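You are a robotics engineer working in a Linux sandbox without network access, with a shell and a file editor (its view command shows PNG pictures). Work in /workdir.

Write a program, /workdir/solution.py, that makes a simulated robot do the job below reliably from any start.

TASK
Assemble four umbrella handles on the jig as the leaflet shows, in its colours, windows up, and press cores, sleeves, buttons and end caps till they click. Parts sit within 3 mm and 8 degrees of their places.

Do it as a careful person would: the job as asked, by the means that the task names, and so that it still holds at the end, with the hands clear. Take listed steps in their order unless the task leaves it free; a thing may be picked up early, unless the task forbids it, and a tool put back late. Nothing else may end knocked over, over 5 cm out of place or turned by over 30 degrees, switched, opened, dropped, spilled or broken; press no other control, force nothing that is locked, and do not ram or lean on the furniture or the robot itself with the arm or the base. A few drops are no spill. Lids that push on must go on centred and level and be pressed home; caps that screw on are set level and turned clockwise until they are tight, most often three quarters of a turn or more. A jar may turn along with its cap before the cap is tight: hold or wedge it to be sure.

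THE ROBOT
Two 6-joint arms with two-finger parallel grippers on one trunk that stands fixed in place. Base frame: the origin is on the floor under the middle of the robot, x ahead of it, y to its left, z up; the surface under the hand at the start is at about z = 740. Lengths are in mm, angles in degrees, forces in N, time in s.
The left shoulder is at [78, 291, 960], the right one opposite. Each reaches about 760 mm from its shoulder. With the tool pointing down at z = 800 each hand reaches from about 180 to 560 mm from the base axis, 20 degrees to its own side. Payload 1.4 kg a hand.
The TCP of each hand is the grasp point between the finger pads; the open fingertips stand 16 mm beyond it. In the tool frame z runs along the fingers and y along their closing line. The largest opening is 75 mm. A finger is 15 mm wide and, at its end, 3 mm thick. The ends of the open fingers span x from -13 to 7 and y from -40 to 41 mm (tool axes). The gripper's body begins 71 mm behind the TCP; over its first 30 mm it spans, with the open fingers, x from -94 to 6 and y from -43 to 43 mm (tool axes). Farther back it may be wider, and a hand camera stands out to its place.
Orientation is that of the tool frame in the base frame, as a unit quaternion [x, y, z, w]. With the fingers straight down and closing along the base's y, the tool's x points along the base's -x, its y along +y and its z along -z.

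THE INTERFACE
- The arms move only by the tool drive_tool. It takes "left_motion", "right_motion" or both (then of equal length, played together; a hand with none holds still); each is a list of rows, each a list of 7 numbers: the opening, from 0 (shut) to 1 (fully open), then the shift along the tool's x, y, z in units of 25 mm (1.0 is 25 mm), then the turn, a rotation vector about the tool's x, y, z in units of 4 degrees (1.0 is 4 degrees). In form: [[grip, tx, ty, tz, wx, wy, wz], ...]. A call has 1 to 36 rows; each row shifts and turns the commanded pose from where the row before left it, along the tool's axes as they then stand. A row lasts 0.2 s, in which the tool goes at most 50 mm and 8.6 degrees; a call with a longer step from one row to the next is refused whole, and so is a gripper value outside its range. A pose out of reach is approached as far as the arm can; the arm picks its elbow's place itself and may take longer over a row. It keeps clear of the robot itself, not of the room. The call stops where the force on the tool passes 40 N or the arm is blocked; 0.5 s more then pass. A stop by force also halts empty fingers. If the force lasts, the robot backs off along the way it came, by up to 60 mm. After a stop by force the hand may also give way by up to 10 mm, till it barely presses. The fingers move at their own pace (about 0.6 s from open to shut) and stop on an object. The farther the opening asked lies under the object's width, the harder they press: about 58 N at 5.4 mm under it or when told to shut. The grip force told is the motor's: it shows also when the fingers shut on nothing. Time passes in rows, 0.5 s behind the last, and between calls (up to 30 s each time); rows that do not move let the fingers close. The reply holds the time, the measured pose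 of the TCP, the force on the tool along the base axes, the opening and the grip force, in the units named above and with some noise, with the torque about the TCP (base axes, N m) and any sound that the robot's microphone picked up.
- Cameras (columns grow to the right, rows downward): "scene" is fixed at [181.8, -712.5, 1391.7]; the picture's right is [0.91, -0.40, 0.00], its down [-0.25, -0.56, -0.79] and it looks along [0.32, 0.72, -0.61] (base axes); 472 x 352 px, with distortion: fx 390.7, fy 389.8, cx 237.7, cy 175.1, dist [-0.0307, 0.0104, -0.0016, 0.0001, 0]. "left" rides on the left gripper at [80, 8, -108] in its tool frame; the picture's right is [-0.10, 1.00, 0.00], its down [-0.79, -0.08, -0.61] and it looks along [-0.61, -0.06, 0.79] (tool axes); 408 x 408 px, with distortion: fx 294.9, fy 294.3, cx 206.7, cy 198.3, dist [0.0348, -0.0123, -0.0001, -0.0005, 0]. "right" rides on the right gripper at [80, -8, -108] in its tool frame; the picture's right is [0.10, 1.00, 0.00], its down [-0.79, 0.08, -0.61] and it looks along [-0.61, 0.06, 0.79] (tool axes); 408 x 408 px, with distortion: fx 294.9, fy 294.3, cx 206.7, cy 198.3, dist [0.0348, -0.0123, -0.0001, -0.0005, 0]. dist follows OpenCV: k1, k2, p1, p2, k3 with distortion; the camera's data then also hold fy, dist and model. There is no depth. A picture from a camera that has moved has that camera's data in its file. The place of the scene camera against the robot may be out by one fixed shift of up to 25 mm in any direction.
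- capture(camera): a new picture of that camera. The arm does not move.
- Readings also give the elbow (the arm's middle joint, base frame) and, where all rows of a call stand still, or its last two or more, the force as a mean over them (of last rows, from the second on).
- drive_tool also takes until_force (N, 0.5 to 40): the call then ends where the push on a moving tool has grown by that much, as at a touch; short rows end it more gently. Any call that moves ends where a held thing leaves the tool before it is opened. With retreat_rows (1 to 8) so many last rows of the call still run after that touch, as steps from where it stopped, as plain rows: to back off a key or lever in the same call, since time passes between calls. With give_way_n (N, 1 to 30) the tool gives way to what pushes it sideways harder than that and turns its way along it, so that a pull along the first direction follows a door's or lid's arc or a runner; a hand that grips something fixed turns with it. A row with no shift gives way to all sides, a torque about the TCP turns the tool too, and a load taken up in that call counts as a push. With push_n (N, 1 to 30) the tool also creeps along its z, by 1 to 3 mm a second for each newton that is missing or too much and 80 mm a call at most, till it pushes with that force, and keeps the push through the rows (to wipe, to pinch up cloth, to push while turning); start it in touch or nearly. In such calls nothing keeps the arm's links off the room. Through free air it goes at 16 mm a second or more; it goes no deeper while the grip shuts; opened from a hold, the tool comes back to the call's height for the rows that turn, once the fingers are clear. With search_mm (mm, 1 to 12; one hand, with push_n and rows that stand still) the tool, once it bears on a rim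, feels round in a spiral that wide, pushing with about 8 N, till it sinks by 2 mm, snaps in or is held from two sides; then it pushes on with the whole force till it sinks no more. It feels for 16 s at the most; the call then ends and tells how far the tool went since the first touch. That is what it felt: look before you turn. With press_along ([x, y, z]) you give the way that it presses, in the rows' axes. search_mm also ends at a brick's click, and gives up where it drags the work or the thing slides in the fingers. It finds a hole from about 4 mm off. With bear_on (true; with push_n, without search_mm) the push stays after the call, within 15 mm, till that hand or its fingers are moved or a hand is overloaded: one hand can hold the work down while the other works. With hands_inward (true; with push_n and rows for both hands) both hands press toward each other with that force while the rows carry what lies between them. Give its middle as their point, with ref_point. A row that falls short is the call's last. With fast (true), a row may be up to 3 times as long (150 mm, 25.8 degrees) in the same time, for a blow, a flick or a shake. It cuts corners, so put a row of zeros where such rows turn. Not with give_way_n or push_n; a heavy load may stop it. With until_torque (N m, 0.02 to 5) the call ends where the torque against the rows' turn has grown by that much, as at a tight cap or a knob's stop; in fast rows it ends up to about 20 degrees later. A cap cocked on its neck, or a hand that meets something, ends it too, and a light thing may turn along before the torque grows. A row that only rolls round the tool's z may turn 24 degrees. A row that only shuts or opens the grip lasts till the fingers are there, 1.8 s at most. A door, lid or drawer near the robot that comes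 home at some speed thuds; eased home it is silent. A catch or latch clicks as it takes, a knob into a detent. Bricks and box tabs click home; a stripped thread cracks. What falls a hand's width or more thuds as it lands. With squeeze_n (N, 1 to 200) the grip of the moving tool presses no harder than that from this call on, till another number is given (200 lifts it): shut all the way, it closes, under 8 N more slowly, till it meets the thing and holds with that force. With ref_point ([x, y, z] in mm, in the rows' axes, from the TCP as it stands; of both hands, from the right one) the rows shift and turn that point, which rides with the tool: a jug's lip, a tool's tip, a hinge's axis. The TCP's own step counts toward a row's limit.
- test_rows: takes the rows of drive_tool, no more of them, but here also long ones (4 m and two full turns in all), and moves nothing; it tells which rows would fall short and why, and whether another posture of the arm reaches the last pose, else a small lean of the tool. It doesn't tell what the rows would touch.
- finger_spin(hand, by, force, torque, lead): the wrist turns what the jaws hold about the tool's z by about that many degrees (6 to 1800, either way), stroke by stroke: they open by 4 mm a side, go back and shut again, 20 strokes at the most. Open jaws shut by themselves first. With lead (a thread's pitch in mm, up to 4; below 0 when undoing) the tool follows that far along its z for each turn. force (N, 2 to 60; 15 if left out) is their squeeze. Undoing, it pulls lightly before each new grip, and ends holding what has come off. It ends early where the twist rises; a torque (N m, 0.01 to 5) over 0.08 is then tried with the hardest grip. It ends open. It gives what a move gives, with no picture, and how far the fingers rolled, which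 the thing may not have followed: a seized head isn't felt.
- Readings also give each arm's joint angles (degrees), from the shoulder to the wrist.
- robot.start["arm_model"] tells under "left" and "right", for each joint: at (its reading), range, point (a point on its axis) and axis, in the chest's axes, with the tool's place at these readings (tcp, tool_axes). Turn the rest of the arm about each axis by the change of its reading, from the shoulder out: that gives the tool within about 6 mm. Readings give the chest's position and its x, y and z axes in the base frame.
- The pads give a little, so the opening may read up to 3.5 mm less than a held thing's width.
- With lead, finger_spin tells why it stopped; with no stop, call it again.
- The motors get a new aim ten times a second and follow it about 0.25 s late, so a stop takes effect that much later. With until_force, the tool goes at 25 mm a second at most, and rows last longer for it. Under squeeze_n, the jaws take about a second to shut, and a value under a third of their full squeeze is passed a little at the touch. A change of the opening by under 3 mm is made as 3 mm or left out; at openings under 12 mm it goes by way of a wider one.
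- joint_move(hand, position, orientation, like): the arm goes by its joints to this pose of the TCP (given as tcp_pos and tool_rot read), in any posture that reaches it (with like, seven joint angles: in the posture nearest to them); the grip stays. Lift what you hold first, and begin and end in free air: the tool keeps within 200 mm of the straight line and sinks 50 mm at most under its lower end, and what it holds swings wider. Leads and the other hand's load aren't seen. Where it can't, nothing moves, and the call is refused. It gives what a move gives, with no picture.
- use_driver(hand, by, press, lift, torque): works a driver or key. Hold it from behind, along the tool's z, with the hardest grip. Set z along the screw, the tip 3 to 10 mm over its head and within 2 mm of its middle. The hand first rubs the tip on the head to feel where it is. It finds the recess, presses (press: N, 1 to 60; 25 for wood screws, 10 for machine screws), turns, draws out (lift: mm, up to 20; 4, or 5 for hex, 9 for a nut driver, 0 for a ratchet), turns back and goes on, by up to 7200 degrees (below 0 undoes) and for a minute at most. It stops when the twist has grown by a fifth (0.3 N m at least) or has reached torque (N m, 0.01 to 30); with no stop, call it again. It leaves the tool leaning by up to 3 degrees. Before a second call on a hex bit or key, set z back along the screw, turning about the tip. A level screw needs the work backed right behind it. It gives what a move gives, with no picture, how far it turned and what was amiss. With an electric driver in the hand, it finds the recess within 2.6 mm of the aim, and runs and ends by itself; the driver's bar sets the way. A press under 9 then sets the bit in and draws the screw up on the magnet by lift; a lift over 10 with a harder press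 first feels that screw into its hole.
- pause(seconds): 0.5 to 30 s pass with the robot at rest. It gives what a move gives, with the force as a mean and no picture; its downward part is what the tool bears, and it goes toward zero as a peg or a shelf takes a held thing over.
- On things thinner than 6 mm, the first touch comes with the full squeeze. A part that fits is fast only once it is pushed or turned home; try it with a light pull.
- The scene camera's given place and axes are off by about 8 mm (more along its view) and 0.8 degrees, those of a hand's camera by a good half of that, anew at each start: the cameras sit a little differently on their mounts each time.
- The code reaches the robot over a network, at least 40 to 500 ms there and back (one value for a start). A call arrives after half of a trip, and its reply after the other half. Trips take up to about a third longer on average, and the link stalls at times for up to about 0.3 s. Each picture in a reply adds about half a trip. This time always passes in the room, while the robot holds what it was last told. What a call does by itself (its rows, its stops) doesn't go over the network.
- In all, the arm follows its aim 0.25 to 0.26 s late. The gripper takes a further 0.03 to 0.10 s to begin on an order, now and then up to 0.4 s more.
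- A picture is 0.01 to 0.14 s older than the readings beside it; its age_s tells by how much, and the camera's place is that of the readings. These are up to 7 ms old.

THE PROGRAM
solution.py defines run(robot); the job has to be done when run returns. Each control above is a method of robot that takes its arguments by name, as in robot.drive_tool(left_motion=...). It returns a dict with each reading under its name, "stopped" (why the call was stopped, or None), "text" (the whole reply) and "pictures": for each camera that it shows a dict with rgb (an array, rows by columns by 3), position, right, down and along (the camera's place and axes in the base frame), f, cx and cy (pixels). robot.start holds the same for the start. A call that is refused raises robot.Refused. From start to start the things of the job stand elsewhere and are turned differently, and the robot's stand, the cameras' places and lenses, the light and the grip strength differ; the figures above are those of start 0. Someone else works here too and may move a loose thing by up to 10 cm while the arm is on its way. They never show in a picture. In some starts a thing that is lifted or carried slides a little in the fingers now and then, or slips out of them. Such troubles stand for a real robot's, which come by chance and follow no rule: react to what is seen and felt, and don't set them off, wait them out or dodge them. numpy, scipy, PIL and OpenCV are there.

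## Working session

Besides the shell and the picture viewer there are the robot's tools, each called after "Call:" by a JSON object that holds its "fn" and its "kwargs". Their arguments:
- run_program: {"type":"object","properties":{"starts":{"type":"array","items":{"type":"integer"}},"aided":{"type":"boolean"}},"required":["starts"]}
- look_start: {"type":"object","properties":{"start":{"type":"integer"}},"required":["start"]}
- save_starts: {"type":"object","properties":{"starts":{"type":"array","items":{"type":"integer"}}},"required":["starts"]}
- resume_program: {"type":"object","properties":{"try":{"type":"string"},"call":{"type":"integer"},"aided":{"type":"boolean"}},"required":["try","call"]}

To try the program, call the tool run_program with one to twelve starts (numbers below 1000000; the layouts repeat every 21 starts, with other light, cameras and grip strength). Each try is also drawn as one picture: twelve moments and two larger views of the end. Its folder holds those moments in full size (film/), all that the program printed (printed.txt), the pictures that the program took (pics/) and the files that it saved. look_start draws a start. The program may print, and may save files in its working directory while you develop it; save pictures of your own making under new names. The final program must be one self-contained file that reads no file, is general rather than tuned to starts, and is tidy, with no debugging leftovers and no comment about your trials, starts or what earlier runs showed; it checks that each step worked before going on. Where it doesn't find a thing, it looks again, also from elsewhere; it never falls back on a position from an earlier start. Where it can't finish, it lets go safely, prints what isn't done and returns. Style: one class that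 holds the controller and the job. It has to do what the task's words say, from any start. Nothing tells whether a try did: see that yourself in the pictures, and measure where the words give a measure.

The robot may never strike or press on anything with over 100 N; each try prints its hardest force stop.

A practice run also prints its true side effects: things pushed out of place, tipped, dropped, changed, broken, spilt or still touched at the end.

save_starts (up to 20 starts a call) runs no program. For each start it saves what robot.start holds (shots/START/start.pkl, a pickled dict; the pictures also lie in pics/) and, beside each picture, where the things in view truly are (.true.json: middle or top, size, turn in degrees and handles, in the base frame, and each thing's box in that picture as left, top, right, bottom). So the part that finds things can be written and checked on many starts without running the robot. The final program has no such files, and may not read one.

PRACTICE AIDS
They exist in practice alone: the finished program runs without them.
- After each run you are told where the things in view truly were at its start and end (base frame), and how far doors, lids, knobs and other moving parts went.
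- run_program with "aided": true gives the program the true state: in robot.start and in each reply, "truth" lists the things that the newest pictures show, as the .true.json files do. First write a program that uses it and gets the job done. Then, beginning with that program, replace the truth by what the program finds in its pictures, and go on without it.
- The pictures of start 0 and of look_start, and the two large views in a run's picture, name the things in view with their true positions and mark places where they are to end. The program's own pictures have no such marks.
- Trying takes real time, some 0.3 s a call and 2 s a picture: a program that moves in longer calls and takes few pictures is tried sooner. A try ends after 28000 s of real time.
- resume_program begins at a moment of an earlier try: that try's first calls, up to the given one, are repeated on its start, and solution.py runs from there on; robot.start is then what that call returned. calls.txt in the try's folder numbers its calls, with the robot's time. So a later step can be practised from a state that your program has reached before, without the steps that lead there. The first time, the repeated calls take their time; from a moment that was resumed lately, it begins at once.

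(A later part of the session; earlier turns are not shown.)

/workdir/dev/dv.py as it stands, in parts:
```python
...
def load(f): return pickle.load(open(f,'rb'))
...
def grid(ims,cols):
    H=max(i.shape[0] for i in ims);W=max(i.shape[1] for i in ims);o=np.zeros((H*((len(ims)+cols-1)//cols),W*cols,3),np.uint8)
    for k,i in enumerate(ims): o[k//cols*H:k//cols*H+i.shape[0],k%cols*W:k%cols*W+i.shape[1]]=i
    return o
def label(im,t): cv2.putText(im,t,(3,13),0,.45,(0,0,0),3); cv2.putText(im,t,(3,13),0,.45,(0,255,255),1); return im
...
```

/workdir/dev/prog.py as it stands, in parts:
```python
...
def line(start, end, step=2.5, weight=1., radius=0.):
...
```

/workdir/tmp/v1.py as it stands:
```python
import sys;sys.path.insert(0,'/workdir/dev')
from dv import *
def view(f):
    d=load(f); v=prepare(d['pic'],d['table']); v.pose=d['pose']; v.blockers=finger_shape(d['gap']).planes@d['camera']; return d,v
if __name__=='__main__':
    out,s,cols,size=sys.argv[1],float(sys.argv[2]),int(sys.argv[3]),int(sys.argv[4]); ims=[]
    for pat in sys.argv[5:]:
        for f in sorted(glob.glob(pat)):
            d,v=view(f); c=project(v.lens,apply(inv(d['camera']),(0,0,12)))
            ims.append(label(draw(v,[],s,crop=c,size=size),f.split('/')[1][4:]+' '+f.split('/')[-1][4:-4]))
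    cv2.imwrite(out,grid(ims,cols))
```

```bash
cd /workdir; cat > tmp/f2.py <<'E'
from v1 import *
MID=FRICTION.mean(0); HALF=FRICTION[0]-MID
S=[0,2,5,7,9,12,14]
D={s:load(f'runs/023_start{s}/fric.pkl') for s in S}
print('ramp lag (cmd - q) mean +/- | sd')
for s in S:
    for h in HANDS:
        R=[d for d in D[s] if d['tag']=='ramp' and d['h']==h]
        lag=np.array([d['C'][-1]-d['q'] for d in R]); w=np.sign([d['C'][-1]-d['C'][1] for d in R]); mv=np.abs([d['q']-d['q0'] for d in R])>.15
        o=[]
        for sg in(1,-1): o.append(np.array([[f(lag[(w[:,j]==sg)&mv[:,j],j]) for j in range(6)] for f in (np.mean,np.std)]))
        print(s,h[0],o[0][0],o[1][0],'|',o[0][1],o[1][1])
print('wait drift')
for s in S[:3]:
    print(s,np.array([d['q']-d['q0'] for d in D[s] if d['tag']=='wait']).std(0))
print('step')
for s in S:
    for h in HANDS:
        R=[d for d in D[s] if d['tag']=='step' and d['h']==h]
        lag=np.array([d['C'][-1]-d['q'] for d in R]); w=np.sign([d['C'][0]-d['C'][1] for d in R]); mv=np.abs([d['q']-d['q0'] for d in R])>.1
        o=[]
        for sg in(1,-1): o.append(np.array([[f(lag[(w[:,j]==sg)&mv[:,j],j]) for j in range(6)] for f in (np.mean,np.std)]))
        print(s,h[0],o[0][0],o[1][0],'|',o[0][1],o[1][1])
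E
python tmp/f2.py
```

```text
ramp lag (cmd - q) mean +/- | sd
0 l [0.22 1.21 0.73 0.63 0.62 0.42] [-0.4  -1.39 -0.96 -0.68 -0.77 -0.48] | [0.1  0.29 0.34 0.24 0.13 0.16] [0.12 0.26 0.29 0.28 0.13 0.14]
0 r [0.41 0.9  0.83 0.8  0.84 0.72] [-0.4  -1.72 -0.79 -0.75 -0.64 -0.46] | [0.12 0.2  0.26 0.28 0.15 0.14] [0.1  0.2  0.23 0.21 0.1  0.11]
2 l [0.35 1.27 0.79 0.71 0.6  0.66] [-0.51 -1.42 -1.03 -0.86 -0.57 -0.61] | [0.13 0.24 0.4  0.2  0.15 0.16] [0.13 0.29 0.23 0.19 0.15 0.14]
2 r [0.33 0.89 0.75 0.92 0.8  0.51] [-0.51 -1.71 -0.84 -0.68 -0.65 -0.45] | [0.12 0.22 0.25 0.28 0.15 0.17] [0.15 0.22 0.35 0.28 0.14 0.14]
5 l [0.42 1.21 0.61 0.84 0.73 0.62] [-0.44 -1.33 -1.27 -0.49 -0.7  -0.37] | [0.08 0.22 0.23 0.2  0.13 0.12] [0.08 0.18 0.21 0.27 0.13 0.1 ]
5 r [0.35 1.03 0.79 0.8  0.8  0.57] [-0.37 -1.62 -1.02 -0.57 -0.61 -0.42] | [0.09 0.2  0.22 0.29 0.15 0.13] [0.11 0.18 0.26 0.31 0.14 0.15]
7 l [0.39 1.18 0.48 0.83 0.82 0.61] [-0.43 -1.48 -1.02 -0.65 -0.64 -0.55] | [0.13 0.2  0.22 0.21 0.12 0.13] [0.13 0.26 0.25 0.24 0.14 0.16]
7 r [0.39 1.04 0.86 0.67 0.76 0.68] [-0.4  -1.73 -0.87 -0.75 -0.6  -0.6 ] | [0.11 0.19 0.2  0.25 0.14 0.12] [0.09 0.25 0.37 0.25 0.15 0.12]
9 l [0.42 1.45 0.51 0.66 0.61 0.66] [-0.28 -1.43 -1.19 -0.66 -0.55 -0.31] | [0.12 0.22 0.36 0.3  0.13 0.16] [0.1  0.2  0.28 0.3  0.13 0.13]
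9 r [0.36 0.97 0.92 0.64 0.73 0.78] [-0.3  -1.55 -0.7  -1.   -0.46 -0.5 ] | [0.1  0.19 0.21 0.26 0.17 0.12] [0.1  0.23 0.28 0.28 0.18 0.11]
12 l [0.3  1.24 0.88 0.48 0.58 0.76] [-0.32 -1.57 -0.88 -0.81 -0.52 -0.43] | [0.11 0.22 0.39 0.34 0.17 0.13] [0.09 0.27 0.37 0.27 0.13 0.12]
12 r [0.49 0.87 0.87 0.73 0.91 0.88] [-0.34 -1.87 -0.8  -0.66 -0.6  -0.43] | [0.13 0.26 0.29 0.25 0.17 0.17] [0.09 0.25 0.3  0.29 0.16 0.11]
14 l [0.35 1.39 0.6  0.81 0.58 0.68] [-0.46 -1.51 -1.13 -0.64 -0.69 -0.44] | [0.07 0.2  0.3  0.22 0.13 0.12] [0.1  0.21 0.29 0.28 0.09 0.11]
14 r [0.35 0.89 1.04 0.74 0.81 0.62] [-0.26 -1.81 -0.78 -1.01 -0.57 -0.37] | [0.14 0.23 0.29 0.23 0.2  0.16] [0.12 0.22 0.22 0.2  0.17 0.13]
wait drift
0 [0.02 0.02 0.04 0.08 0.05 0.03]
2 [0.01 0.01 0.02 0.04 0.05 0.08]
5 [0.02 0.05 0.06 0.03 0.1  0.07]
step
0 l [0.15 0.98 0.6  0.42 0.42 0.29] [-0.37 -1.17 -0.87 -0.46 -0.55 -0.4 ] | [0.09 0.3  0.31 0.21 0.13 0.13] [0.09 0.22 0.2  0.23 0.13 0.13]
0 r [0.33 0.68 0.75 0.48 0.59 0.5 ] [-0.32 -1.56 -0.71 -0.61 -0.48 -0.32] | [0.09 0.23 0.19 0.26 0.15 0.11] [0.13 0.24 0.25 0.24 0.13 0.09]
2 l [0.22 1.1  0.75 0.41 0.39 0.41] [-0.4  -1.31 -0.99 -0.53 -0.42 -0.48] | [0.12 0.35 0.22 0.22 0.08 0.12] [0.13 0.32 0.35 0.3  0.12 0.18]
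2 r [0.26 0.45 0.63 0.59 0.62 0.37] [-0.42 -1.61 -0.67 -0.43 -0.46 -0.32] | [0.18 0.27 0.27 0.21 0.16 0.11] [0.18 0.23 0.21 0.19 0.13 0.1 ]
5 l [0.28 0.96 0.57 0.57 0.55 0.44] [-0.35 -1.07 -1.1  -0.34 -0.48 -0.26] | [0.09 0.32 0.17 0.19 0.13 0.1 ] [0.09 0.23 0.23 0.2  0.12 0.12]
5 r [0.25 0.81 0.54 0.53 0.6  0.41] [-0.31 -1.43 -0.93 -0.28 -0.41 -0.28] | [0.08 0.27 0.14 0.16 0.15 0.1 ] [0.1  0.17 0.2  0.25 0.1  0.11]
7 l [0.26 0.95 0.54 0.53 0.6  0.35] [-0.39 -1.29 -0.89 -0.45 -0.43 -0.46] | [0.14 0.28 0.21 0.21 0.1  0.13] [0.12 0.21 0.23 0.27 0.12 0.14]
7 r [0.32 0.86 0.74 0.44 0.55 0.52] [-0.37 -1.61 -0.75 -0.53 -0.38 -0.42] | [0.12 0.26 0.27 0.17 0.15 0.11] [0.14 0.2  0.23 0.21 0.11 0.12]
9 l [0.3  1.02 0.62 0.45 0.37 0.45] [-0.23 -1.23 -1.04 -0.49 -0.41 -0.21] | [0.14 0.35 0.22 0.16 0.11 0.14] [0.09 0.18 0.25 0.21 0.09 0.15]
9 r [0.31 0.79 0.72 0.38 0.52 0.61] [-0.19 -1.4  -0.7  -0.78 -0.2  -0.42] | [0.1  0.27 0.32 0.18 0.12 0.1 ] [0.07 0.27 0.25 0.23 0.12 0.09]
12 l [0.21 1.05 0.75 0.33 0.42 0.59] [-0.27 -1.3  -0.81 -0.65 -0.39 -0.26] | [0.07 0.32 0.3  0.24 0.12 0.15] [0.07 0.17 0.31 0.23 0.1  0.11]
12 r [0.41 0.66 0.7  0.44 0.68 0.65] [-0.21 -1.76 -0.77 -0.44 -0.43 -0.16] | [0.12 0.41 0.3  0.17 0.16 0.12] [0.11 0.25 0.35 0.21 0.15 0.12]
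14 l [0.25 1.11 0.48 0.44 0.45 0.49] [-0.36 -1.34 -1.12 -0.5  -0.5  -0.36] | [0.14 0.29 0.28 0.23 0.11 0.13] [0.11 0.26 0.27 0.28 0.1  0.1 ]
14 r [0.36 0.61 0.82 0.46 0.56 0.48] [-0.21 -1.65 -0.84 -0.7  -0.34 -0.17] | [0.11 0.24 0.25 0.19 0.14 0.13] [0.12 0.18 0.25 0.25 0.19 0.11]
```

```bash
cd /workdir; cat > tmp/f3.py <<'E'
from v1 import *
S=[0,2,5,7,9,12,14]
D={s:load(f'runs/023_start{s}/fric.pkl') for s in S}
def fitres(X,y): 
    b=np.linalg.lstsq(X,y,rcond=None)[0]; r=y-X@b; return b,r,np.sqrt((r**2).sum()/(len(y)-np.linalg.matrix_rank(X)))
for tag in('ramp','step'):
  print(tag)
  for j in range(6):
    rows=[]
    for si,s in enumerate(S):
        for hi,h in enumerate(HANDS):
            for d in D[s]:
                if d['tag']==tag and d['h']==h:
                    w=np.sign(d['C'][-1]-d['C'][1])[j] if tag=='ramp' else np.sign(d['C'][0]-d['C'][1])[j]
                    dq=d['q'][j]-d['q0'][j]
                    if w!=0 and dq*w>.1: rows.append((si*2+hi,hi,d['P'],w,d['C'][-1][j]-d['q'][j],(d['C'][-1]-d['q0'])[j],d['q'][j],(d['c0']-d['q0'])[j],dq))
    R=np.array(rows); a,hi,P,w,y,lead,q,l0,dq=R.T
    oh=lambda k: (k[:,None]==np.unique(k)).astype(float)
    out=[]
    base=np.c_[np.ones(len(y)),w,lead]
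    for name,X in (('base',base),('+hand',np.c_[base,hi,hi*w]),('+hand*P',np.c_[base,oh(hi*4+P),oh(hi*4+P)*w[:,None]]),('+arm',np.c_[base,oh(a),oh(a)*w[:,None]]),('+arm+hand*P',np.c_[base,oh(a),oh(a)*w[:,None],oh(hi*4+P)]),('+arm*P',np.c_[base,oh(a*4+P),oh(a)*w[:,None]]),('+l0',np.c_[base,oh(a*4+P),oh(a)*w[:,None],l0,l0*w])):
        b,r,sd=fitres(X,y); out.append('%s %.3f'%(name,sd))
    # periodic in q?
    best=[]
    for per in np.arange(.4,8,.01):
        sc=0
        for k in np.unique(a):
            m=a==k; sc+=abs((r[m]*np.exp(2j*np.pi*q[m]/per)).sum())**2/(r[m]**2).sum()
        best.append((sc/14,per))
    print(j,' '.join(out),'gain %.2f'%b[2],'per',np.round(max(best),2))
E
python tmp/f3.py
```

```text
ramp
0 base 0.130 +hand 0.129 +hand*P 0.122 +arm 0.111 +arm+hand*P 0.103 +arm*P 0.093 +l0 0.093 gain 0.03 per [1.94 1.07]
1 base 0.281 +hand 0.241 +hand*P 0.179 +arm 0.231 +arm+hand*P 0.218 +arm*P 0.216 +l0 0.216 gain 0.06 per [2.18 3.91]
2 base 0.329 +hand 0.309 +hand*P 0.274 +arm 0.291 +arm+hand*P 0.266 +arm*P 0.258 +l0 0.258 gain 0.07 per [1.84 1.84]
3 base 0.280 +hand 0.278 +hand*P 0.242 +arm 0.255 +arm+hand*P 0.244 +arm*P 0.240 +l0 0.240 gain 0.13 per [2.34 4.14]
4 base 0.166 +hand 0.156 +hand*P 0.145 +arm 0.142 +arm+hand*P 0.129 +arm*P 0.123 +l0 0.123 gain 0.09 per [1.94 1.73]
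5 base 0.163 +hand 0.162 +hand*P 0.161 +arm 0.133 +arm+hand*P 0.131 +arm*P 0.122 +l0 0.122 gain 0.08 per [1.65 1.86]
step
0 base 0.130 +hand 0.125 +hand*P 0.122 +arm 0.113 +arm+hand*P 0.110 +arm*P 0.104 +l0 0.103 gain 0.08 per [1.94 1.97]
1 base 0.317 +hand 0.279 +hand*P 0.217 +arm 0.266 +arm+hand*P 0.241 +arm*P 0.235 +l0 0.222 gain 0.08 per [2.11 2.28]
2 base 0.260 +hand 0.252 +hand*P 0.241 +arm 0.242 +arm+hand*P 0.230 +arm*P 0.221 +l0 0.219 gain 0.34 per [1.62 0.71]
3 base 0.221 +hand 0.220 +hand*P 0.203 +arm 0.199 +arm+hand*P 0.187 +arm*P 0.186 +l0 0.180 gain 0.38 per [1.81 1.45]
4 base 0.137 +hand 0.130 +hand*P 0.123 +arm 0.114 +arm+hand*P 0.106 +arm*P 0.103 +l0 0.100 gain 0.23 per [1.64 2.06]
5 base 0.143 +hand 0.140 +hand*P 0.138 +arm 0.110 +arm+hand*P 0.107 +arm*P 0.101 +l0 0.097 gain 0.20 per [1.83 1.83]
```

```bash
cd /workdir; cat tmp/a8.py; python - <<'E'
import json,glob
for s in (0,11,2,4,9,14):
    seen={}
    for f in glob.glob(f'shots/{s}/pics/*.true.json'):
        d=json.load(open(f))
        for t in (d if isinstance(d,list) else d.get('things',[])):
            if 'button' in t['name']: seen[t['name']]={k:v for k,v in t.items() if k not in('box','name')}
    print(s,seen)
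E
```

```text
from v1 import *
import re
for s in (0,2,3,5,14):
    txt=open(f'runs/022_start{s}/out.txt').read(); L=[d for d in looks('022',s) if d['tag']=='jig' and d['held']=='button']
    for m in re.finditer(r'nudge \S+ \S+ (\S+) \((\S+) (\S+)\) r\[(.*?)\]\n(?:(?:.*REPLY.*|  entered.*|   slide.*)\n)*  press\[(\d+)\] (\w)\w+ at \[ ?(\d+).*\[(.*)\]',txt):
        n=int(m[5]); D=[d for d in L if n-36<d['n']<n]
        if not D: continue
        d=D[-1]; p=(inv(d['jig'])@d['pose']@inv(d['camera'])@d['grip'])[:3,3]; J=np.array([round((d['jig'][0,3]-20)/50)*50+24,round((d['jig'][1,3]-20)/50)*50+20,782])
        T=[t for t in d['truth'] if t['name'].endswith('button') and norm(t['centre']-J-p)<10]; e=np.array([float(m[i]) for i in (2,3,1)])
        if s==0 and 1700<n<2600: continue
        print(s,n,d['h'][0],m[6],m[7],'est',e,'true',(e+T[0]['centre']-J-p).round(1) if T else '',T[0]['tilt'] if T else '','moved',np.array(m[8].split(),float).round(1))
0 {'red button': {'centre': [415.0, -322.0, 744.0], 'size': [17.0, 12.0, 8.0], 'yaw': -58.0, 'tilt': 180, 'foot_top_z': [740.0, 749.0]}, 'white button': {'centre': [357.0, -4.0, 744.0], 'size': [17.0, 12.0, 8.0], 'yaw': 171.0, 'tilt': 0, 'foot_top_z': [740.0, 749.0]}, 'black button': {'centre': [412.0, -166.0, 744.0], 'size': [17.0, 12.0, 8.0], 'yaw': 124.0, 'tilt': 0, 'foot_top_z': [740.0, 749.0]}, 'yellow button': {'centre': [431.0, 58.0, 744.0], 'size': [17.0, 12.0, 8.0], 'yaw': -56.0, 'tilt': 0, 'foot_top_z': [740.0, 749.0]}}
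11 {'red button': {'centre': [573.0, -370.0, 744.0], 'size': [17.0, 12.0, 8.0], 'yaw': 106.0, 'tilt': 0, 'foot_top_z': [740.0, 749.0]}, 'white button': {'centre': [633.0, -338.0, 744.0], 'size': [17.0, 12.0, 8.0], 'yaw': -78.0, 'tilt': 0, 'foot_top_z': [740.0, 749.0]}, 'black button': {'centre': [330.0, 98.0, 744.0], 'size': [17.0, 12.0, 8.0], 'yaw': -39.0, 'tilt': 0, 'foot_top_z': [740.0, 749.0]}, 'yellow button': {'centre': [485.0, -83.0, 744.0], 'size': [17.0, 12.0, 8.0], 'yaw': 27.0, 'tilt': 180, 'foot_top_z': [740.0, 749.0]}}
2 {'red button': {'centre': [455.0, -147.0, 748.0], 'size': [17.0, 12.0, 8.0], 'yaw': -66.0, 'tilt': 90, 'foot_top_z': [740.0, 757.0]}, 'white button': {'centre': [425.0, -346.0, 744.0], 'size': [17.0, 12.0, 8.0], 'yaw': 71.0, 'tilt': 0, 'foot_top_z': [740.0, 749.0]}, 'black button': {'centre': [310.0, -46.0, 744.0], 'size': [17.0, 12.0, 8.0], 'yaw': -22.0, 'tilt': 0, 'foot_top_z': [740.0, 749.0]}, 'yellow button': {'centre': [275.0, -289.0, 744.0], 'size': [17.0, 12.0, 8.0], 'yaw': 82.0, 'tilt': 0, 'foot_top_z': [740.0, 749.0]}}
4 {'red button': {'centre': [525.0, -363.0, 746.0], 'size': [17.0, 12.0, 8.0], 'yaw': -176.0, 'tilt': 90, 'foot_top_z': [740.0, 752.0]}, 'white button': {'centre': [288.0, -401.0, 744.0], 'size': [17.0, 12.0, 8.0], 'yaw': 178.0, 'tilt': 0, 'foot_top_z': [740.0, 749.0]}, 'black button': {'centre': [512.0, -63.0, 752.0], 'size': [17.0, 12.0, 8.0], 'yaw': -27.0, 'tilt': 0, 'foot_top_z': [748.0, 757.0]}, 'yellow button': {'centre': [460.0, -263.0, 754.0], 'size': [17.0, 12.0, 8.0], 'yaw': 58.0, 'tilt': 0, 'foot_top_z': [750.0, 758.0]}}
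9 {'red button': {'centre': [468.0, -412.0, 744.0], 'size': [17.0, 12.0, 8.0], 'yaw': -46.0, 'tilt': 0, 'foot_top_z': [740.0, 749.0]}, 'white button': {'centre': [354.0, -323.0, 748.0], 'size': [17.0, 12.0, 8.0], 'yaw': 31.0, 'tilt': 90, 'foot_top_z': [740.0, 757.0]}, 'black button': {'centre': [278.0, -412.0, 744.0], 'size': [17.0, 12.0, 8.0], 'yaw': 3.0, 'tilt': 0, 'foot_top_z': [740.0, 749.0]}, 'yellow button': {'centre': [401.0, -402.0, 744.0], 'size': [17.0, 12.0, 8.0], 'yaw': 170.0, 'tilt': 0, 'foot_top_z': [740.0, 749.0]}}
14 {'red button': {'centre': [526.0, -234.0, 746.0], 'size': [17.0, 12.0, 8.0], 'yaw': 94.0, 'tilt': 90, 'foot_top_z': [740.0, 752.0]}, 'white button': {'centre': [279.0, -372.0, 744.0], 'size': [17.0, 12.0, 8.0], 'yaw': -108.0, 'tilt': 0, 'foot_top_z': [740.0, 749.0]}, 'black button': {'centre': [559.0, -261.0, 744.0], 'size': [17.0, 12.0, 8.0], 'yaw': -175.0, 'tilt': 0, 'foot_top_z': [740.0, 749.0]}, 'yellow button': {'centre': [380.0, -94.0, 744.0], 'size': [17.0, 12.0, 8.0], 'yaw': 138.0, 'tilt': 0, 'foot_top_z': [740.0, 749.0]}}
```

```bash
cd /workdir; grep -n "== button" runs/022_start2/out.txt runs/022_start0/out.txt runs/022_start14/out.txt | head -40; awk '/== button 0/{f=1} f' runs/022_start2/out.txt | grep -v "REPLY" | head -70 | cut -c1-190
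```

```text
runs/022_start2/out.txt:446:== button 0  call 777 t 1336 cpu 51 MB 295
runs/022_start2/out.txt:457:== button 0  call 800 t 1391 cpu 55 MB 295
runs/022_start2/out.txt:512:== button 0  call 930 t 1578 cpu 58 MB 295
runs/022_start2/out.txt:540:== button 1  call 980 t 1655 cpu 60 MB 295
runs/022_start2/out.txt:551:== button 1  call 1003 t 1698 cpu 61 MB 295
runs/022_start2/out.txt:579:== button 2  call 1042 t 1767 cpu 63 MB 295
runs/022_start2/out.txt:607:== button 3  call 1095 t 1850 cpu 65 MB 295
runs/022_start2/out.txt:683:== button 3  call 1242 t 2088 cpu 69 MB 295
runs/022_start2/out.txt:749:== button 3  call 1356 t 2287 cpu 73 MB 295
runs/022_start0/out.txt:582:== button 0  call 1253 t 1841 cpu 138 MB 287
runs/022_start0/out.txt:593:== button 0  call 1275 t 1880 cpu 140 MB 287
runs/022_start0/out.txt:642:== button 0  call 1402 t 2023 cpu 143 MB 287
runs/022_start0/out.txt:691:== button 0  call 1529 t 2157 cpu 146 MB 287
runs/022_start0/out.txt:754:== button 0  call 1689 t 2331 cpu 150 MB 287
runs/022_start0/out.txt:803:== button 0  call 1824 t 2480 cpu 154 MB 287
runs/022_start0/out.txt:866:== button 0  call 1981 t 2658 cpu 158 MB 287
runs/022_start0/out.txt:915:== button 0  call 2114 t 2805 cpu 162 MB 287
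runs/022_start0/out.txt:964:== button 0  call 2247 t 2954 cpu 166 MB 287
runs/022_start0/out.txt:1016:== button 0  call 2389 t 3129 cpu 170 MB 287
runs/022_start0/out.txt:1071:== button 1  call 2537 t 3294 cpu 174 MB 287
runs/022_start0/out.txt:1091:== button 1  call 2606 t 3404 cpu 186 MB 287
runs/022_start0/out.txt:1100:== button 1  call 2628 t 3434 cpu 187 MB 287
runs/022_start0/out.txt:1109:== button 1  call 2648 t 3459 cpu 188 MB 287
runs/022_start0/out.txt:1176:== button 1  call 2759 t 3622 cpu 193 MB 287
runs/022_start0/out.txt:1225:== button 1  call 2888 t 3775 cpu 197 MB 287
runs/022_start0/out.txt:1291:== button 1  call 3002 t 3936 cpu 202 MB 287
runs/022_start0/out.txt:1300:== button 1  call 3021 t 3967 cpu 203 MB 287
runs/022_start0/out.txt:1309:== button 1  call 3036 t 3987 cpu 203 MB 287
runs/022_start0/out.txt:1358:== button 1  call 3171 t 4125 cpu 207 MB 287
runs/022_start0/out.txt:1407:== button 2  call 3303 t 4264 cpu 211 MB 287
runs/022_start0/out.txt:1473:== button 2  call 3416 t 4434 cpu 216 MB 287
runs/022_start0/out.txt:1522:== button 2  call 3545 t 4571 cpu 220 MB 287
runs/022_start14/out.txt:913:== button 1  call 1641 t 2593 cpu 113 MB 296
runs/022_start14/out.txt:970:== button 2  call 1740 t 2737 cpu 118 MB 296
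runs/022_start14/out.txt:1046:== button 2  call 1888 t 2944 cpu 124 MB 296
runs/022_start14/out.txt:1112:== button 2  call 2002 t 3114 cpu 129 MB 296
runs/022_start14/out.txt:1151:== button 3  call 2073 t 3214 cpu 131 MB 296
== button 0  call 777 t 1336 cpu 51 MB 295
  inspect[782] red button (449 -151 747) yaw 118 tilt 89 s0.85 -> (451 -152 747) yaw 32 tilt 91 s0.91 | true red button (455 -147 748) yaw -66.0 tilt 90
  stage? red button (451 -152 747) yaw 32 tilt 91 s0.91 direct None
  pick[782] left cost 4.5 w 11.2 open 25.2 [-11.5   0.    9.7 -73.2   0.  164.4] tool [  0. -43.  -1.]
   locate[785] button Q 0.94 [-2.83 -0.73 -0.98  1.27  0.41  0.4 ]  | true red button (455 -147 748) yaw -66.0 tilt 90
   locate[787] button Q 0.88 [0.15 0.37 0.33 1.38 0.07 0.91]  | true red button (455 -147 748) yaw -66.0 tilt 90
   locate[789] button Q 0.87 [-0.3  -0.   -0.01  1.16  0.59  0.11]  | true red button (455 -147 748) yaw -66.0 tilt 90
   settle 0.99 in 2
   grip[794] gap 10.4 Q 0.93 [ 0.27  0.05  0.55 -0.01 -0.18 -0.  ] 
   settle 0.49 in 0
  STAGED red button (307 278 748) yaw -149 tilt 22 s0.91 call 800
== button 0  call 800 t 1391 cpu 55 MB 295
  inspect[804] red button (307 278 748) yaw -149 tilt 22 s0.91 -> (304 275 743) yaw 29 tilt 2 s0.91 | true red button (308 280 744) yaw 30.0 tilt 0
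  pick[804] left cost 0.5 w 11.2 open 25.2 [ -0.8   0.   16.5   0.  -10.    0. ] tool [ 4. -9. 29.]
   locate[806] button Q 0.95 [-0.75 -0.75  0.4  -1.29  0.43  0.31]  | true red button (308 280 744) yaw 30.0 tilt 0
   locate[808] button Q 0.91 [ 0.66  1.28  0.38 -1.59 -0.93  0.82]  | true red button (308 280 744) yaw 30.0 tilt 0
   locate[810] button Q 0.85 [ 0.7  -0.31 -0.91  0.05 -0.84 -0.84]  | true red button (308 280 744) yaw 30.0 tilt 0
   settle 0.89 in 4
   grip[817] gap 10.4 Q 0.80 [-0.54 -0.19  0.03  0.06 -0.29  0.  ] 
  mount[817]
   grip[819] gap 10.4 Q 0.71 [-1.   -0.16  0.49 -0.05  0.15  0.07] 
   jig[819] True Q 0.75 [-0.09 -1.52  0.27  0.02 -0.06 -0.12]
   grip[821] gap 10.4 Q 0.75 [-0.61 -0.32 -0.2  -0.02  1.05  0.12] 
   jig[821] True Q 0.72 [ 0.38  0.09  0.21  0.05 -0.04 -0.01]
   slide 2.4 (-13.3 0.7) r[ 0.   0.5 -0. ] -> 0.1 (-12.4 0.6) r[ 0.2  0.  -0.1]
   touch -2.67
   slide 2.8 (-14.9 0.8) r[ 0.2  0.  -0.1] -> 7.3 (-12.9 0.9) r[ 0.1 -0.1  0. ]
   grip[826] gap 10.4 Q 0.81 [ 0.09  0.    0.07 -0.04  0.33 -0.07] 
   jig[826] True Q 0.73 [ 0.11  1.05 -0.16  0.03  0.04  0.07]
   settle 4.64 in 3
   grip[830] gap 10.4 Q 0.81 [ 0.13  0.02  0.12 -0.02  0.19 -0.06] 
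   jig[830] True Q 0.73 [ 0.16 -0.08  0.13 -0.02 -0.02 -0.01]
   settle 0.37 in 3
   slide 4.7 (-0.2 0.1) r[ 0.2 -0.1  0.1] -> 1.0 (-0.4 -0.4) r[ 0.1 -0.3  0.1]
   nudge (2.2, 1.3) 1.0 (-0.0 -0.3) r[ 0.2 -0.4  0.1]
   settle 1.68 in 3
   slide 3.9 (1.2 0.8) r[-0.1 -0.5 -0.5] -> 0.9 (-0.5 1.0) r[-0.  -0.3 -0.6]
   nudge (2.2, 1.3) 0.8 (-0.6 0.5) r[ 0.1 -0.4 -0.6]
  entered[841] [0.5 0.5]
  press[858] False at [34. -0.  0.] of 35.0 [-0.75 -1.5  -0.24]
   grip[860] gap 10.4 Q 0.81 [ 0.09  0.04  0.08 -0.02 -0.02 -0.15] 
   jig[860] True Q 0.72 [-0.06  0.05 -0.05  0.03  0.01 -0.04]
   settle 2.65 in 3
   grip[864] gap 10.4 Q 0.76 [ 0.07  0.01  0.05 -0.09  0.13 -0.08] 
   jig[864] True Q 0.73 [ 0.5   0.09  0.27 -0.01 -0.07  0.01]
   settle 1.25 in 3
   slide 5.2 (1.6 -0.3) r[-0.4 -0.8  0. ] -> 0.8 (-0.6 0.5) r[-0.3 -0.8 -0.1]
   nudge (2.2, 1.3) 0.7 (-0.5 -1.0) r[-0.3 -0.8 -0.2]
  entered[869] [ 1.   -0.25]
  press[887] False at [35.  0. -0.] of 35.0 [-0.46 -0.57  0.1 ]
   grip[889] gap 10.4 Q 0.69 [ 0.09  0.02  0.1  -0.1  -0.25  0.01] 
   jig[889] True Q 0.73 [-0.3  -0.03 -0.06  0.03  0.05 -0.03]
   settle 2.50 in 3
   grip[893] gap 10.4 Q 0.71 [ 0.12 -0.    0.11 -0.07 -0.15 -0.06] 
   jig[893] True Q 0.73 [ 0.39  0.23 -0.04  0.05 -0.05  0.02]
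   settle 1.49 in 3
   slide 4.9 (1.8 -0.9) r[-0.5 -0.9 -0.2] -> 3.0 (2.7 -0.3) r[-0.5 -1.2 -0.1]
   nudge (2.2, 1.3) 3.0 (2.5 -1.4) r[-0.5 -1.2 -0.4]
   settle 0.88 in 1
   slide 4.3 (0.4 -0.6) r[ 0.1 -0.1  0.1] -> 0.8 (-0.5 -0.6) r[ 0.2 -0.1  0.1]
   nudge (2.2, 1.3) 0.8 (-0.3 -0.5) r[ 0.2 -0.1  0.1]
  entered[902] [ 0.75 -0.75]
  press[919] False at [34.  0. -0.] of 35.0 [-0.32  1.18 -0.28]
Trying again: the button does not go home
   in mount < fit_part < persist call 919
   settle 0.49 in 1
== button 0  call 930 t 1578 cpu 58 MB 295
  inspect[934] red button (468 546 746) yaw 105 tilt 0 s0.91 -> (466 548 743) yaw -74 tilt 1 s0.93 | true red button (470 549 744) yaw 105.0 tilt 0
  pick[934] left cost 0.4 w 11.2 open 25.2 [ -0.8   0.   16.5   0.  -10.    0. ] tool [ 10.  -6. 106.]
   locate[936] button Q 0.95 [-0.99 -0.84  2.87 -1.24 -0.3  -1.4 ]  | true red button (470 549 744) yaw 105.0 tilt 0
```

```bash
cd /workdir; grep -n "^== cap\|^== sleeve" runs/022_start14/out.txt | head -30; awk '/== cap 1/{f=1} f' runs/022_start14/out.txt | grep -v "REPLY" | head -75 | cut -c1-150
```

```text
371:== sleeve 0  call 650 t 1007 cpu 52 MB 296
380:== sleeve 0  call 669 t 1037 cpu 53 MB 296
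389:== sleeve 0  call 687 t 1063 cpu 54 MB 296
452:== sleeve 0  call 802 t 1242 cpu 58 MB 296
461:== sleeve 0  call 822 t 1281 cpu 59 MB 296
463:== sleeve 0  call 827 t 1298 cpu 59 MB 296
478:== sleeve 0  call 879 t 1386 cpu 67 MB 296
493:== sleeve 0  call 930 t 1457 cpu 77 MB 296
508:== sleeve 0  call 981 t 1543 cpu 86 MB 296
622:== sleeve 0  call 1152 t 1861 cpu 97 MB 296
688:== sleeve 1  call 1260 t 2030 cpu 101 MB 296
767:== sleeve 2  call 1391 t 2231 cpu 105 MB 296
836:== sleeve 3  call 1506 t 2394 cpu 109 MB 296
845:== sleeve 3  call 1524 t 2421 cpu 109 MB 296
1179:== cap 1  call 2122 t 3280 cpu 133 MB 296
1242:== cap 1  call 2239 t 3454 cpu 139 MB 296
1290:== cap 2  call 2330 t 3581 cpu 143 MB 296
1299:== cap 2  call 2348 t 3608 cpu 145 MB 296
1362:== cap 2  call 2464 t 3782 cpu 150 MB 296
1425:== cap 2  call 2577 t 3954 cpu 156 MB 296
1488:== cap 2  call 2688 t 4130 cpu 162 MB 296
1497:== cap 2  call 2707 t 4163 cpu 163 MB 296
1560:== cap 2  call 2822 t 4347 cpu 168 MB 296
1569:== cap 2  call 2842 t 4389 cpu 170 MB 296
1632:== cap 2  call 2952 t 4567 cpu 176 MB 296
1695:== cap 2  call 3067 t 4748 cpu 181 MB 296
1758:== cap 3  call 3181 t 4930 cpu 186 MB 296
1821:== cap 3  call 3296 t 5114 cpu 192 MB 296
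1884:== cap 3  call 3406 t 5292 cpu 197 MB 296
1947:== cap 3  call 3522 t 5470 cpu 202 MB 296
== cap 1  call 2122 t 3280 cpu 133 MB 296
  inspect[2127] white cap (542 313 768) yaw 13 tilt 1 s0.98 -> (539 304 772) yaw 12 tilt 2 s0.80 | no truth near
  pick[2127] left cost 0.0 w 40.0 open 54.0 [ -7.1   0.    4.3   0.  -30.    0. ] tool [  3. -28.  12.]
   locate[2129] cap Q 0.59 [ 6.04  5.   -0.99  0.01 -0.37 -0.36]  | no truth near
   locate[2131] cap Q 0.59 [ 0.87  1.07 -0.84 -0.05  0.48  1.47]  | no truth near
   locate[2133] cap Q 0.61 [-0.16  0.5  -0.62  0.02 -0.04 -0.64]  | no truth near
   settle 2.30 in 6
   grip[2142] gap 38.7 Q 0.78 [ 0.52 -0.07  0.3  -0.06 -0.78  0.29] 
  mount[2142]
   grip[2144] gap 38.7 Q 0.75 [ 0.24 -0.06  0.36 -0.02 -0.76  0.29] 
   jig[2144] True Q 0.56 [-0.18 -0.27  0.07  0.03  0.02  0.08]
   grip[2147] gap 38.7 Q 0.82 [ 0.31 -0.07  0.39 -0.03 -0.92  0.31] 
   jig[2147] True Q 0.54 [-0.63  0.85 -0.42  0.09  0.14  0.06]
   grip[2149] gap 38.7 Q 0.78 [ 0.33 -0.11  0.38 -0.04 -0.86  0.24] 
   jig[2149] True Q 0.57 [-0.19  0.15 -0.15  0.02  0.04 -0.01]
   settle 2.04 in 3
   grip[2153] gap 38.7 Q 0.80 [ 0.13 -0.1   0.52 -0.06 -1.1   0.12] 
   jig[2153] True Q 0.58 [-0.49 -0.84  0.23  0.03 -0.   -0.15]
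   settle 1.91 in 3
   slide 11.1 (-0.1 0.1) r[-0.2  0.1 -0.2] -> 6.6 (0.0 2.4) r[ 0.1  1.  -0.2]
   nudge (2.2, 1.3) 6.6 (0.4 2.5) r[ 0.2  1.  -0.1]
   settle 2.77 in 3
   slide 11.2 (0.6 -0.5) r[0.1 0.4 0. ] -> 6.2 (0.6 1.3) r[ 0.4  1.3 -0.2]
   nudge (2.2, 1.3) 6.1 (0.4 1.7) r[ 0.5  1.3 -0.2]
   settle 2.41 in 3
   slide 11.2 (0.1 -0.5) r[ 0.7  0.  -0.1] -> 5.7 (0.2 1.4) r[ 1.2  0.8 -0.3]
   nudge (2.2, 1.3) 5.6 (0.3 1.3) r[ 1.2  0.9 -0.2]
   grip[2172] gap 38.7 Q 0.80 [ 0.28 -0.08  0.42 -0.03 -0.81  0.21] 
   jig[2172] True Q 0.58 [-1.15 -1.2   0.05  0.07  0.11 -0.18]
   settle 2.36 in 3
   slide 12.1 (-0.9 -0.5) r[-0.1  1.3 -0.1] -> 6.4 (-0.7 1.4) r[ 0.3  2.1 -0.1]
   nudge (2.2, 1.3) 6.2 (0.5 1.7) r[ 0.6  2.  -0.1]
   settle 2.80 in 3
   slide 12.1 (0.3 -1.7) r[ 0.6  0.3 -0.1] -> 5.5 (0.2 0.8) r[ 1.   0.9 -0.1]
   nudge (2.2, 1.3) 5.5 (0.9 1.1) r[ 1.1  1.  -0. ]
   settle 4.27 in 3
   slide 11.3 (0.1 -1.2) r[0.7 0.4 0. ] -> 5.1 (0.3 0.5) r[ 1.   1.1 -0.1]
   nudge (2.2, 1.3) 5.0 (0.7 0.9) r[ 1.2  1.2 -0.1]
   grip[2191] gap 38.7 Q 0.79 [ 0.31 -0.09  0.39 -0.04 -0.81  0.27] 
   jig[2191] True Q 0.57 [-1.1  -0.88  0.04  0.1   0.1  -0.14]
   settle 3.89 in 3
   slide 12.1 (-0.6 -1.0) r[ 0.2  0.7 -0.1] -> 6.2 (-0.8 1.1) r[ 0.6  1.2 -0.3]
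   nudge (2.2, 1.3) 5.9 (0.4 1.4) r[ 1.1  1.2 -0.2]
   settle 3.97 in 3
   slide 10.0 (-0.3 -0.7) r[0.5 0.4 0.1] -> 5.5 (0.3 1.0) r[ 0.9  1.2 -0.1]
   nudge (2.2, 1.3) 5.6 (0.4 1.4) r[ 0.9  1.3 -0.1]
   settle 2.63 in 3
   slide 10.9 (-1.0 -0.2) r[ 0.5  0.6 -0.1] -> 6.5 (0.2 1.6) r[ 1.   1.5 -0.3]
   nudge (2.2, 1.3) 6.5 (0.5 1.8) r[ 1.1  1.6 -0.3]
   grip[2210] gap 38.7 Q 0.80 [ 0.32 -0.07  0.38 -0.03 -0.81  0.27] 
   jig[2210] True Q 0.54 [-1.33 -1.01 -0.23  0.06  0.15 -0.2 ]
   settle 2.10 in 3
   slide 11.2 (-2.3 -0.2) r[-0.3  0.7 -0.2] -> 6.6 (-1.9 1.7) r[ 0.   1.7 -0.3]
   nudge (2.2, 1.3) 6.8 (-1.6 2.1) r[ 0.1  1.8 -0.3]
   settle 2.11 in 3
   slide 11.0 (2.0 -1.1) r[ 0.4  0.2 -0.2] -> 4.8 (1.5 0.1) r[ 0.6  1.  -0.4]
   nudge (2.2, 1.3) 5.0 (0.8 0.9) r[ 0.5  1.2 -0.5]
   settle 2.70 in 3
   slide 10.3 (-1.0 -0.0) r[ 0.7  0.  -0.4] -> 6.7 (-0.7 1.2) r[ 1.2  1.  -0.5]
   nudge (2.2, 1.3) 6.5 (0.6 2.0) r[ 1.7  1.1 -0.4]
Trying again: the cap does not go in
   in enter < mount < fit_part < persist call 2227
   settle 1.71 in 2
== cap 1  call 2239 t 3454 cpu 139 MB 296
  inspect[2243] white cap (510 436 767) yaw 13 tilt 1 s0.94 -> (514 432 770) yaw 13 tilt 0 s0.84 | no truth near
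  pick[2243] left cost 0.0 w 40.0 open 54.0 [ -7.1   0.    4.3   0.  -30.    0. ] tool [  3. -30.  13.]
   locate[2245] cap Q 0.70 [ 3.74  0.78  1.72  0.02  0.13 -1.44]  | no truth near
   locate[2247] cap Q 0.57 [-0.23  0.07 -0.13 -0.02  0.67  1.18]  | no truth near
   locate[2249] cap Q 0.76 [ 0.05  0.75 -0.33 -0.01  0.3  -0.21]  | no truth near
   settle 1.80 in 6
   grip[2258] gap 39.0 Q 0.85 [-0.65 -0.07  1.   -0.02 -0.22  0.11] 
  mount[2258]
   grip[2260] gap 39.0 Q 0.76 [-0.84 -0.07  1.06  0.   -0.25  0.13] 
   jig[2260] True Q 0.53 [-0.23  0.08 -0.12  0.04  0.05  0.07]
   grip[2263] gap 39.0 Q 0.79 [-0.92 -0.07  1.12  0.   -0.43  0.15] 
```

```bash
cd /workdir; cat > tmp/f4.py <<'E'
from v1 import *
S=[0,2,5,7,9,12,14]
D={s:load(f'runs/023_start{s}/fric.pkl') for s in S}
oh=lambda k: (k[:,None]==np.unique(k)).astype(float)
for j in range(6):
    rows=[]
    for si,s in enumerate(S):
        for hi,h in enumerate(HANDS):
            for n,d in enumerate([d for d in D[s] if d['h']==h]):
                if d['tag'] in('ramp','step'):
                    ramp=d['tag']=='ramp'
                    w=np.sign(d['C'][-1]-d['C'][1])[j] if ramp else np.sign(d['C'][0]-d['C'][1])[j]
                    dq=d['q'][j]-d['q0'][j]
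                    if w!=0 and dq*w>.05: rows.append((si*2+hi,hi,d['P'],w,d['C'][-1][j]-d['q'][j],(d['C'][-1]-d['q0'])[j],d['q'][j],ramp,n,*(d['q']-d['q0'])))
    R=np.array(rows); a,hi,P,w,y,lead,q,ramp,n=R.T[:9]
    X=np.c_[oh(a),oh(a)*w[:,None],oh(hi*4+P),oh(P)*w[:,None],lead*ramp,lead*(1-ramp),w*ramp]
    b=np.linalg.lstsq(X,y,rcond=None)[0]; r=y-X@b
    oth=np.delete(R[:,9:],j,1); X2=np.c_[X,oth]; b2=np.linalg.lstsq(X2,y,rcond=None)[0]
    print('joint',j,'sd %.3f'%r.std(),'with others %.3f'%(y-X2@b2).std(),b2[-5:],'tail',b[-3:])
    same=(a[:,None]==a)&(n[:,None]!=n); dq=np.abs(q[:,None]-q); pr=np.outer(r,r)/r.var(); sw=w[:,None]==w
    for nm,m in(('same dir',sw),('opp dir',~sw)):
        print('   by dq',nm,np.array([pr[same&m&(dq>=lo)&(dq<hi_)].mean() for lo,hi_ in zip(np.arange(0,3.6,.2),np.arange(.2,3.7,.2))]))
    print('   by dn',np.array([pr[same&sw&(np.abs(n[:,None]-n)==k)].mean() for k in(1,2,3,5,8)]))
E
python tmp/f4.py
```

```text
joint 0 sd 0.107 with others 0.106 [-0.    0.    0.    0.01 -0.01] tail [0.03 0.08 0.1 ]
   by dq same dir [ 0.05  0.07  0.01  0.08  0.01  0.04 -0.04 -0.03 -0.01 -0.01 -0.12 -0.02 -0.08 -0.13 -0.09 -0.07 -0.04 -0.09]
   by dq opp dir [ 0.05  0.06  0.09  0.04  0.06 -0.    0.02  0.   -0.04 -0.02  0.03 -0.03 -0.02  0.01 -0.01 -0.14 -0.07 -0.11]
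   by dn [0.25 0.16 0.2  0.09 0.17]
joint 1 sd 0.180 with others 0.177 [-0.    0.03 -0.01 -0.   -0.01] tail [0.09 0.07 0.12]
   by dq same dir [ 0.06  0.05 -0.    0.05 -0.01  0.    0.03  0.03 -0.05 -0.08 -0.02  0.   -0.13 -0.04 -0.02 -0.02  0.03 -0.05]
   by dq opp dir [ 0.08  0.09  0.11  0.05  0.04  0.01 -0.02  0.01  0.02  0.03 -0.01 -0.03 -0.07 -0.02  0.04  0.02 -0.05  0.01]
   by dn [ 0.1   0.07  0.15 -0.06  0.04]
joint 2 sd 0.241 with others 0.240 [ 0.    0.    0.01 -0.    0.02] tail [0.09 0.24 0.25]
   by dq same dir [ 0.06  0.06  0.03  0.03 -0.02  0.01  0.05  0.09  0.01 -0.01  0.02  0.01  0.04  0.01 -0.12 -0.03 -0.02 -0.11]
   by dq opp dir [ 0.06  0.05  0.04  0.05  0.11  0.03  0.02  0.06  0.09  0.04  0.02  0.08 -0.06 -0.05  0.06  0.01  0.02  0.05]
   by dn [0.15 0.1  0.1  0.01 0.06]
joint 3 sd 0.196 with others 0.193 [-0.01  0.01  0.04  0.    0.  ] tail [0.12 0.37 0.4 ]
   by dq same dir [-0.02  0.05  0.01  0.    0.02 -0.07  0.   -0.   -0.04  0.01 -0.08 -0.09 -0.08 -0.02 -0.01 -0.09  0.22  0.02]
   by dq opp dir [ 0.06  0.04  0.07  0.04  0.02  0.01  0.01 -0.03  0.05 -0.02  0.02 -0.07  0.06 -0.07 -0.15  0.18 -0.06 -0.05]
   by dn [0.02 0.11 0.14 0.09 0.  ]
joint 4 sd 0.117 with others 0.116 [-0.01 -0.   -0.    0.   -0.01] tail [0.1  0.22 0.26]
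   by dq same dir [ 0.    0.   -0.01 -0.05 -0.03 -0.07 -0.02  0.01 -0.   -0.01  0.03 -0.03 -0.01 -0.07 -0.05 -0.04 -0.05  0.06]
   by dq opp dir [ 0.    0.02  0.01  0.01 -0.03 -0.02 -0.01 -0.03  0.01  0.01  0.03  0.    0.04  0.02  0.   -0.05 -0.   -0.03]
   by dn [0.07 0.07 0.07 0.04 0.08]
joint 5 sd 0.121 with others 0.119 [-0.02 -0.01  0.   -0.   -0.  ] tail [0.08 0.18 0.2 ]
   by dq same dir [ 0.1   0.1   0.07  0.05  0.02  0.07  0.08  0.08  0.02  0.04  0.09 -0.05 -0.   -0.01  0.07 -0.01 -0.09 -0.06]
   by dq opp dir [ 0.12  0.13  0.11  0.08  0.05  0.09  0.08  0.11  0.1   0.09  0.11  0.09  0.08  0.04 -0.09 -0.01 -0.04 -0.1 ]
   by dn [0.14 0.16 0.15 0.13 0.14]
```

```bash
cd /workdir; cat > tmp/f5.py <<'E'
from v1 import *
S=[0,2,5,7,9,12,14]
D={s:load(f'runs/023_start{s}/fric.pkl') for s in S}
ims=[]
for tag in('ramp','step'):
  for j in range(6):
    im=np.full((330,400,3),255,np.uint8)
    for g in range(0,5): cv2.line(im,(g*100,0),(g*100,329),(220,220,220)); cv2.line(im,(0,300-g*100),(399,300-g*100),(220,220,220))
    for s in S:
      for h in HANDS:
        for d in D[s]:
            if d['tag']==tag and d['h']==h:
                w=np.sign(d['C'][-1]-d['C'][1])[j] if tag=='ramp' else np.sign(d['C'][0]-d['C'][1])[j]
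                if w: cv2.circle(im,(int(w*(d['C'][-1]-d['q0'])[j]*100),int(300-100*w*(d['q']-d['q0'])[j])),1,{(1,'left'):(0,0,255),(-1,'left'):(255,0,0),(1,'right'):(0,160,255),(-1,'right'):(0,160,0)}[int(w),h],-1)
    ims.append(label(im,'%s j%d'%(tag,j)))
cv2.imwrite('tmp/o.png',grid(ims,4))
E
python tmp/f5.py
```

```text
(no output)
```

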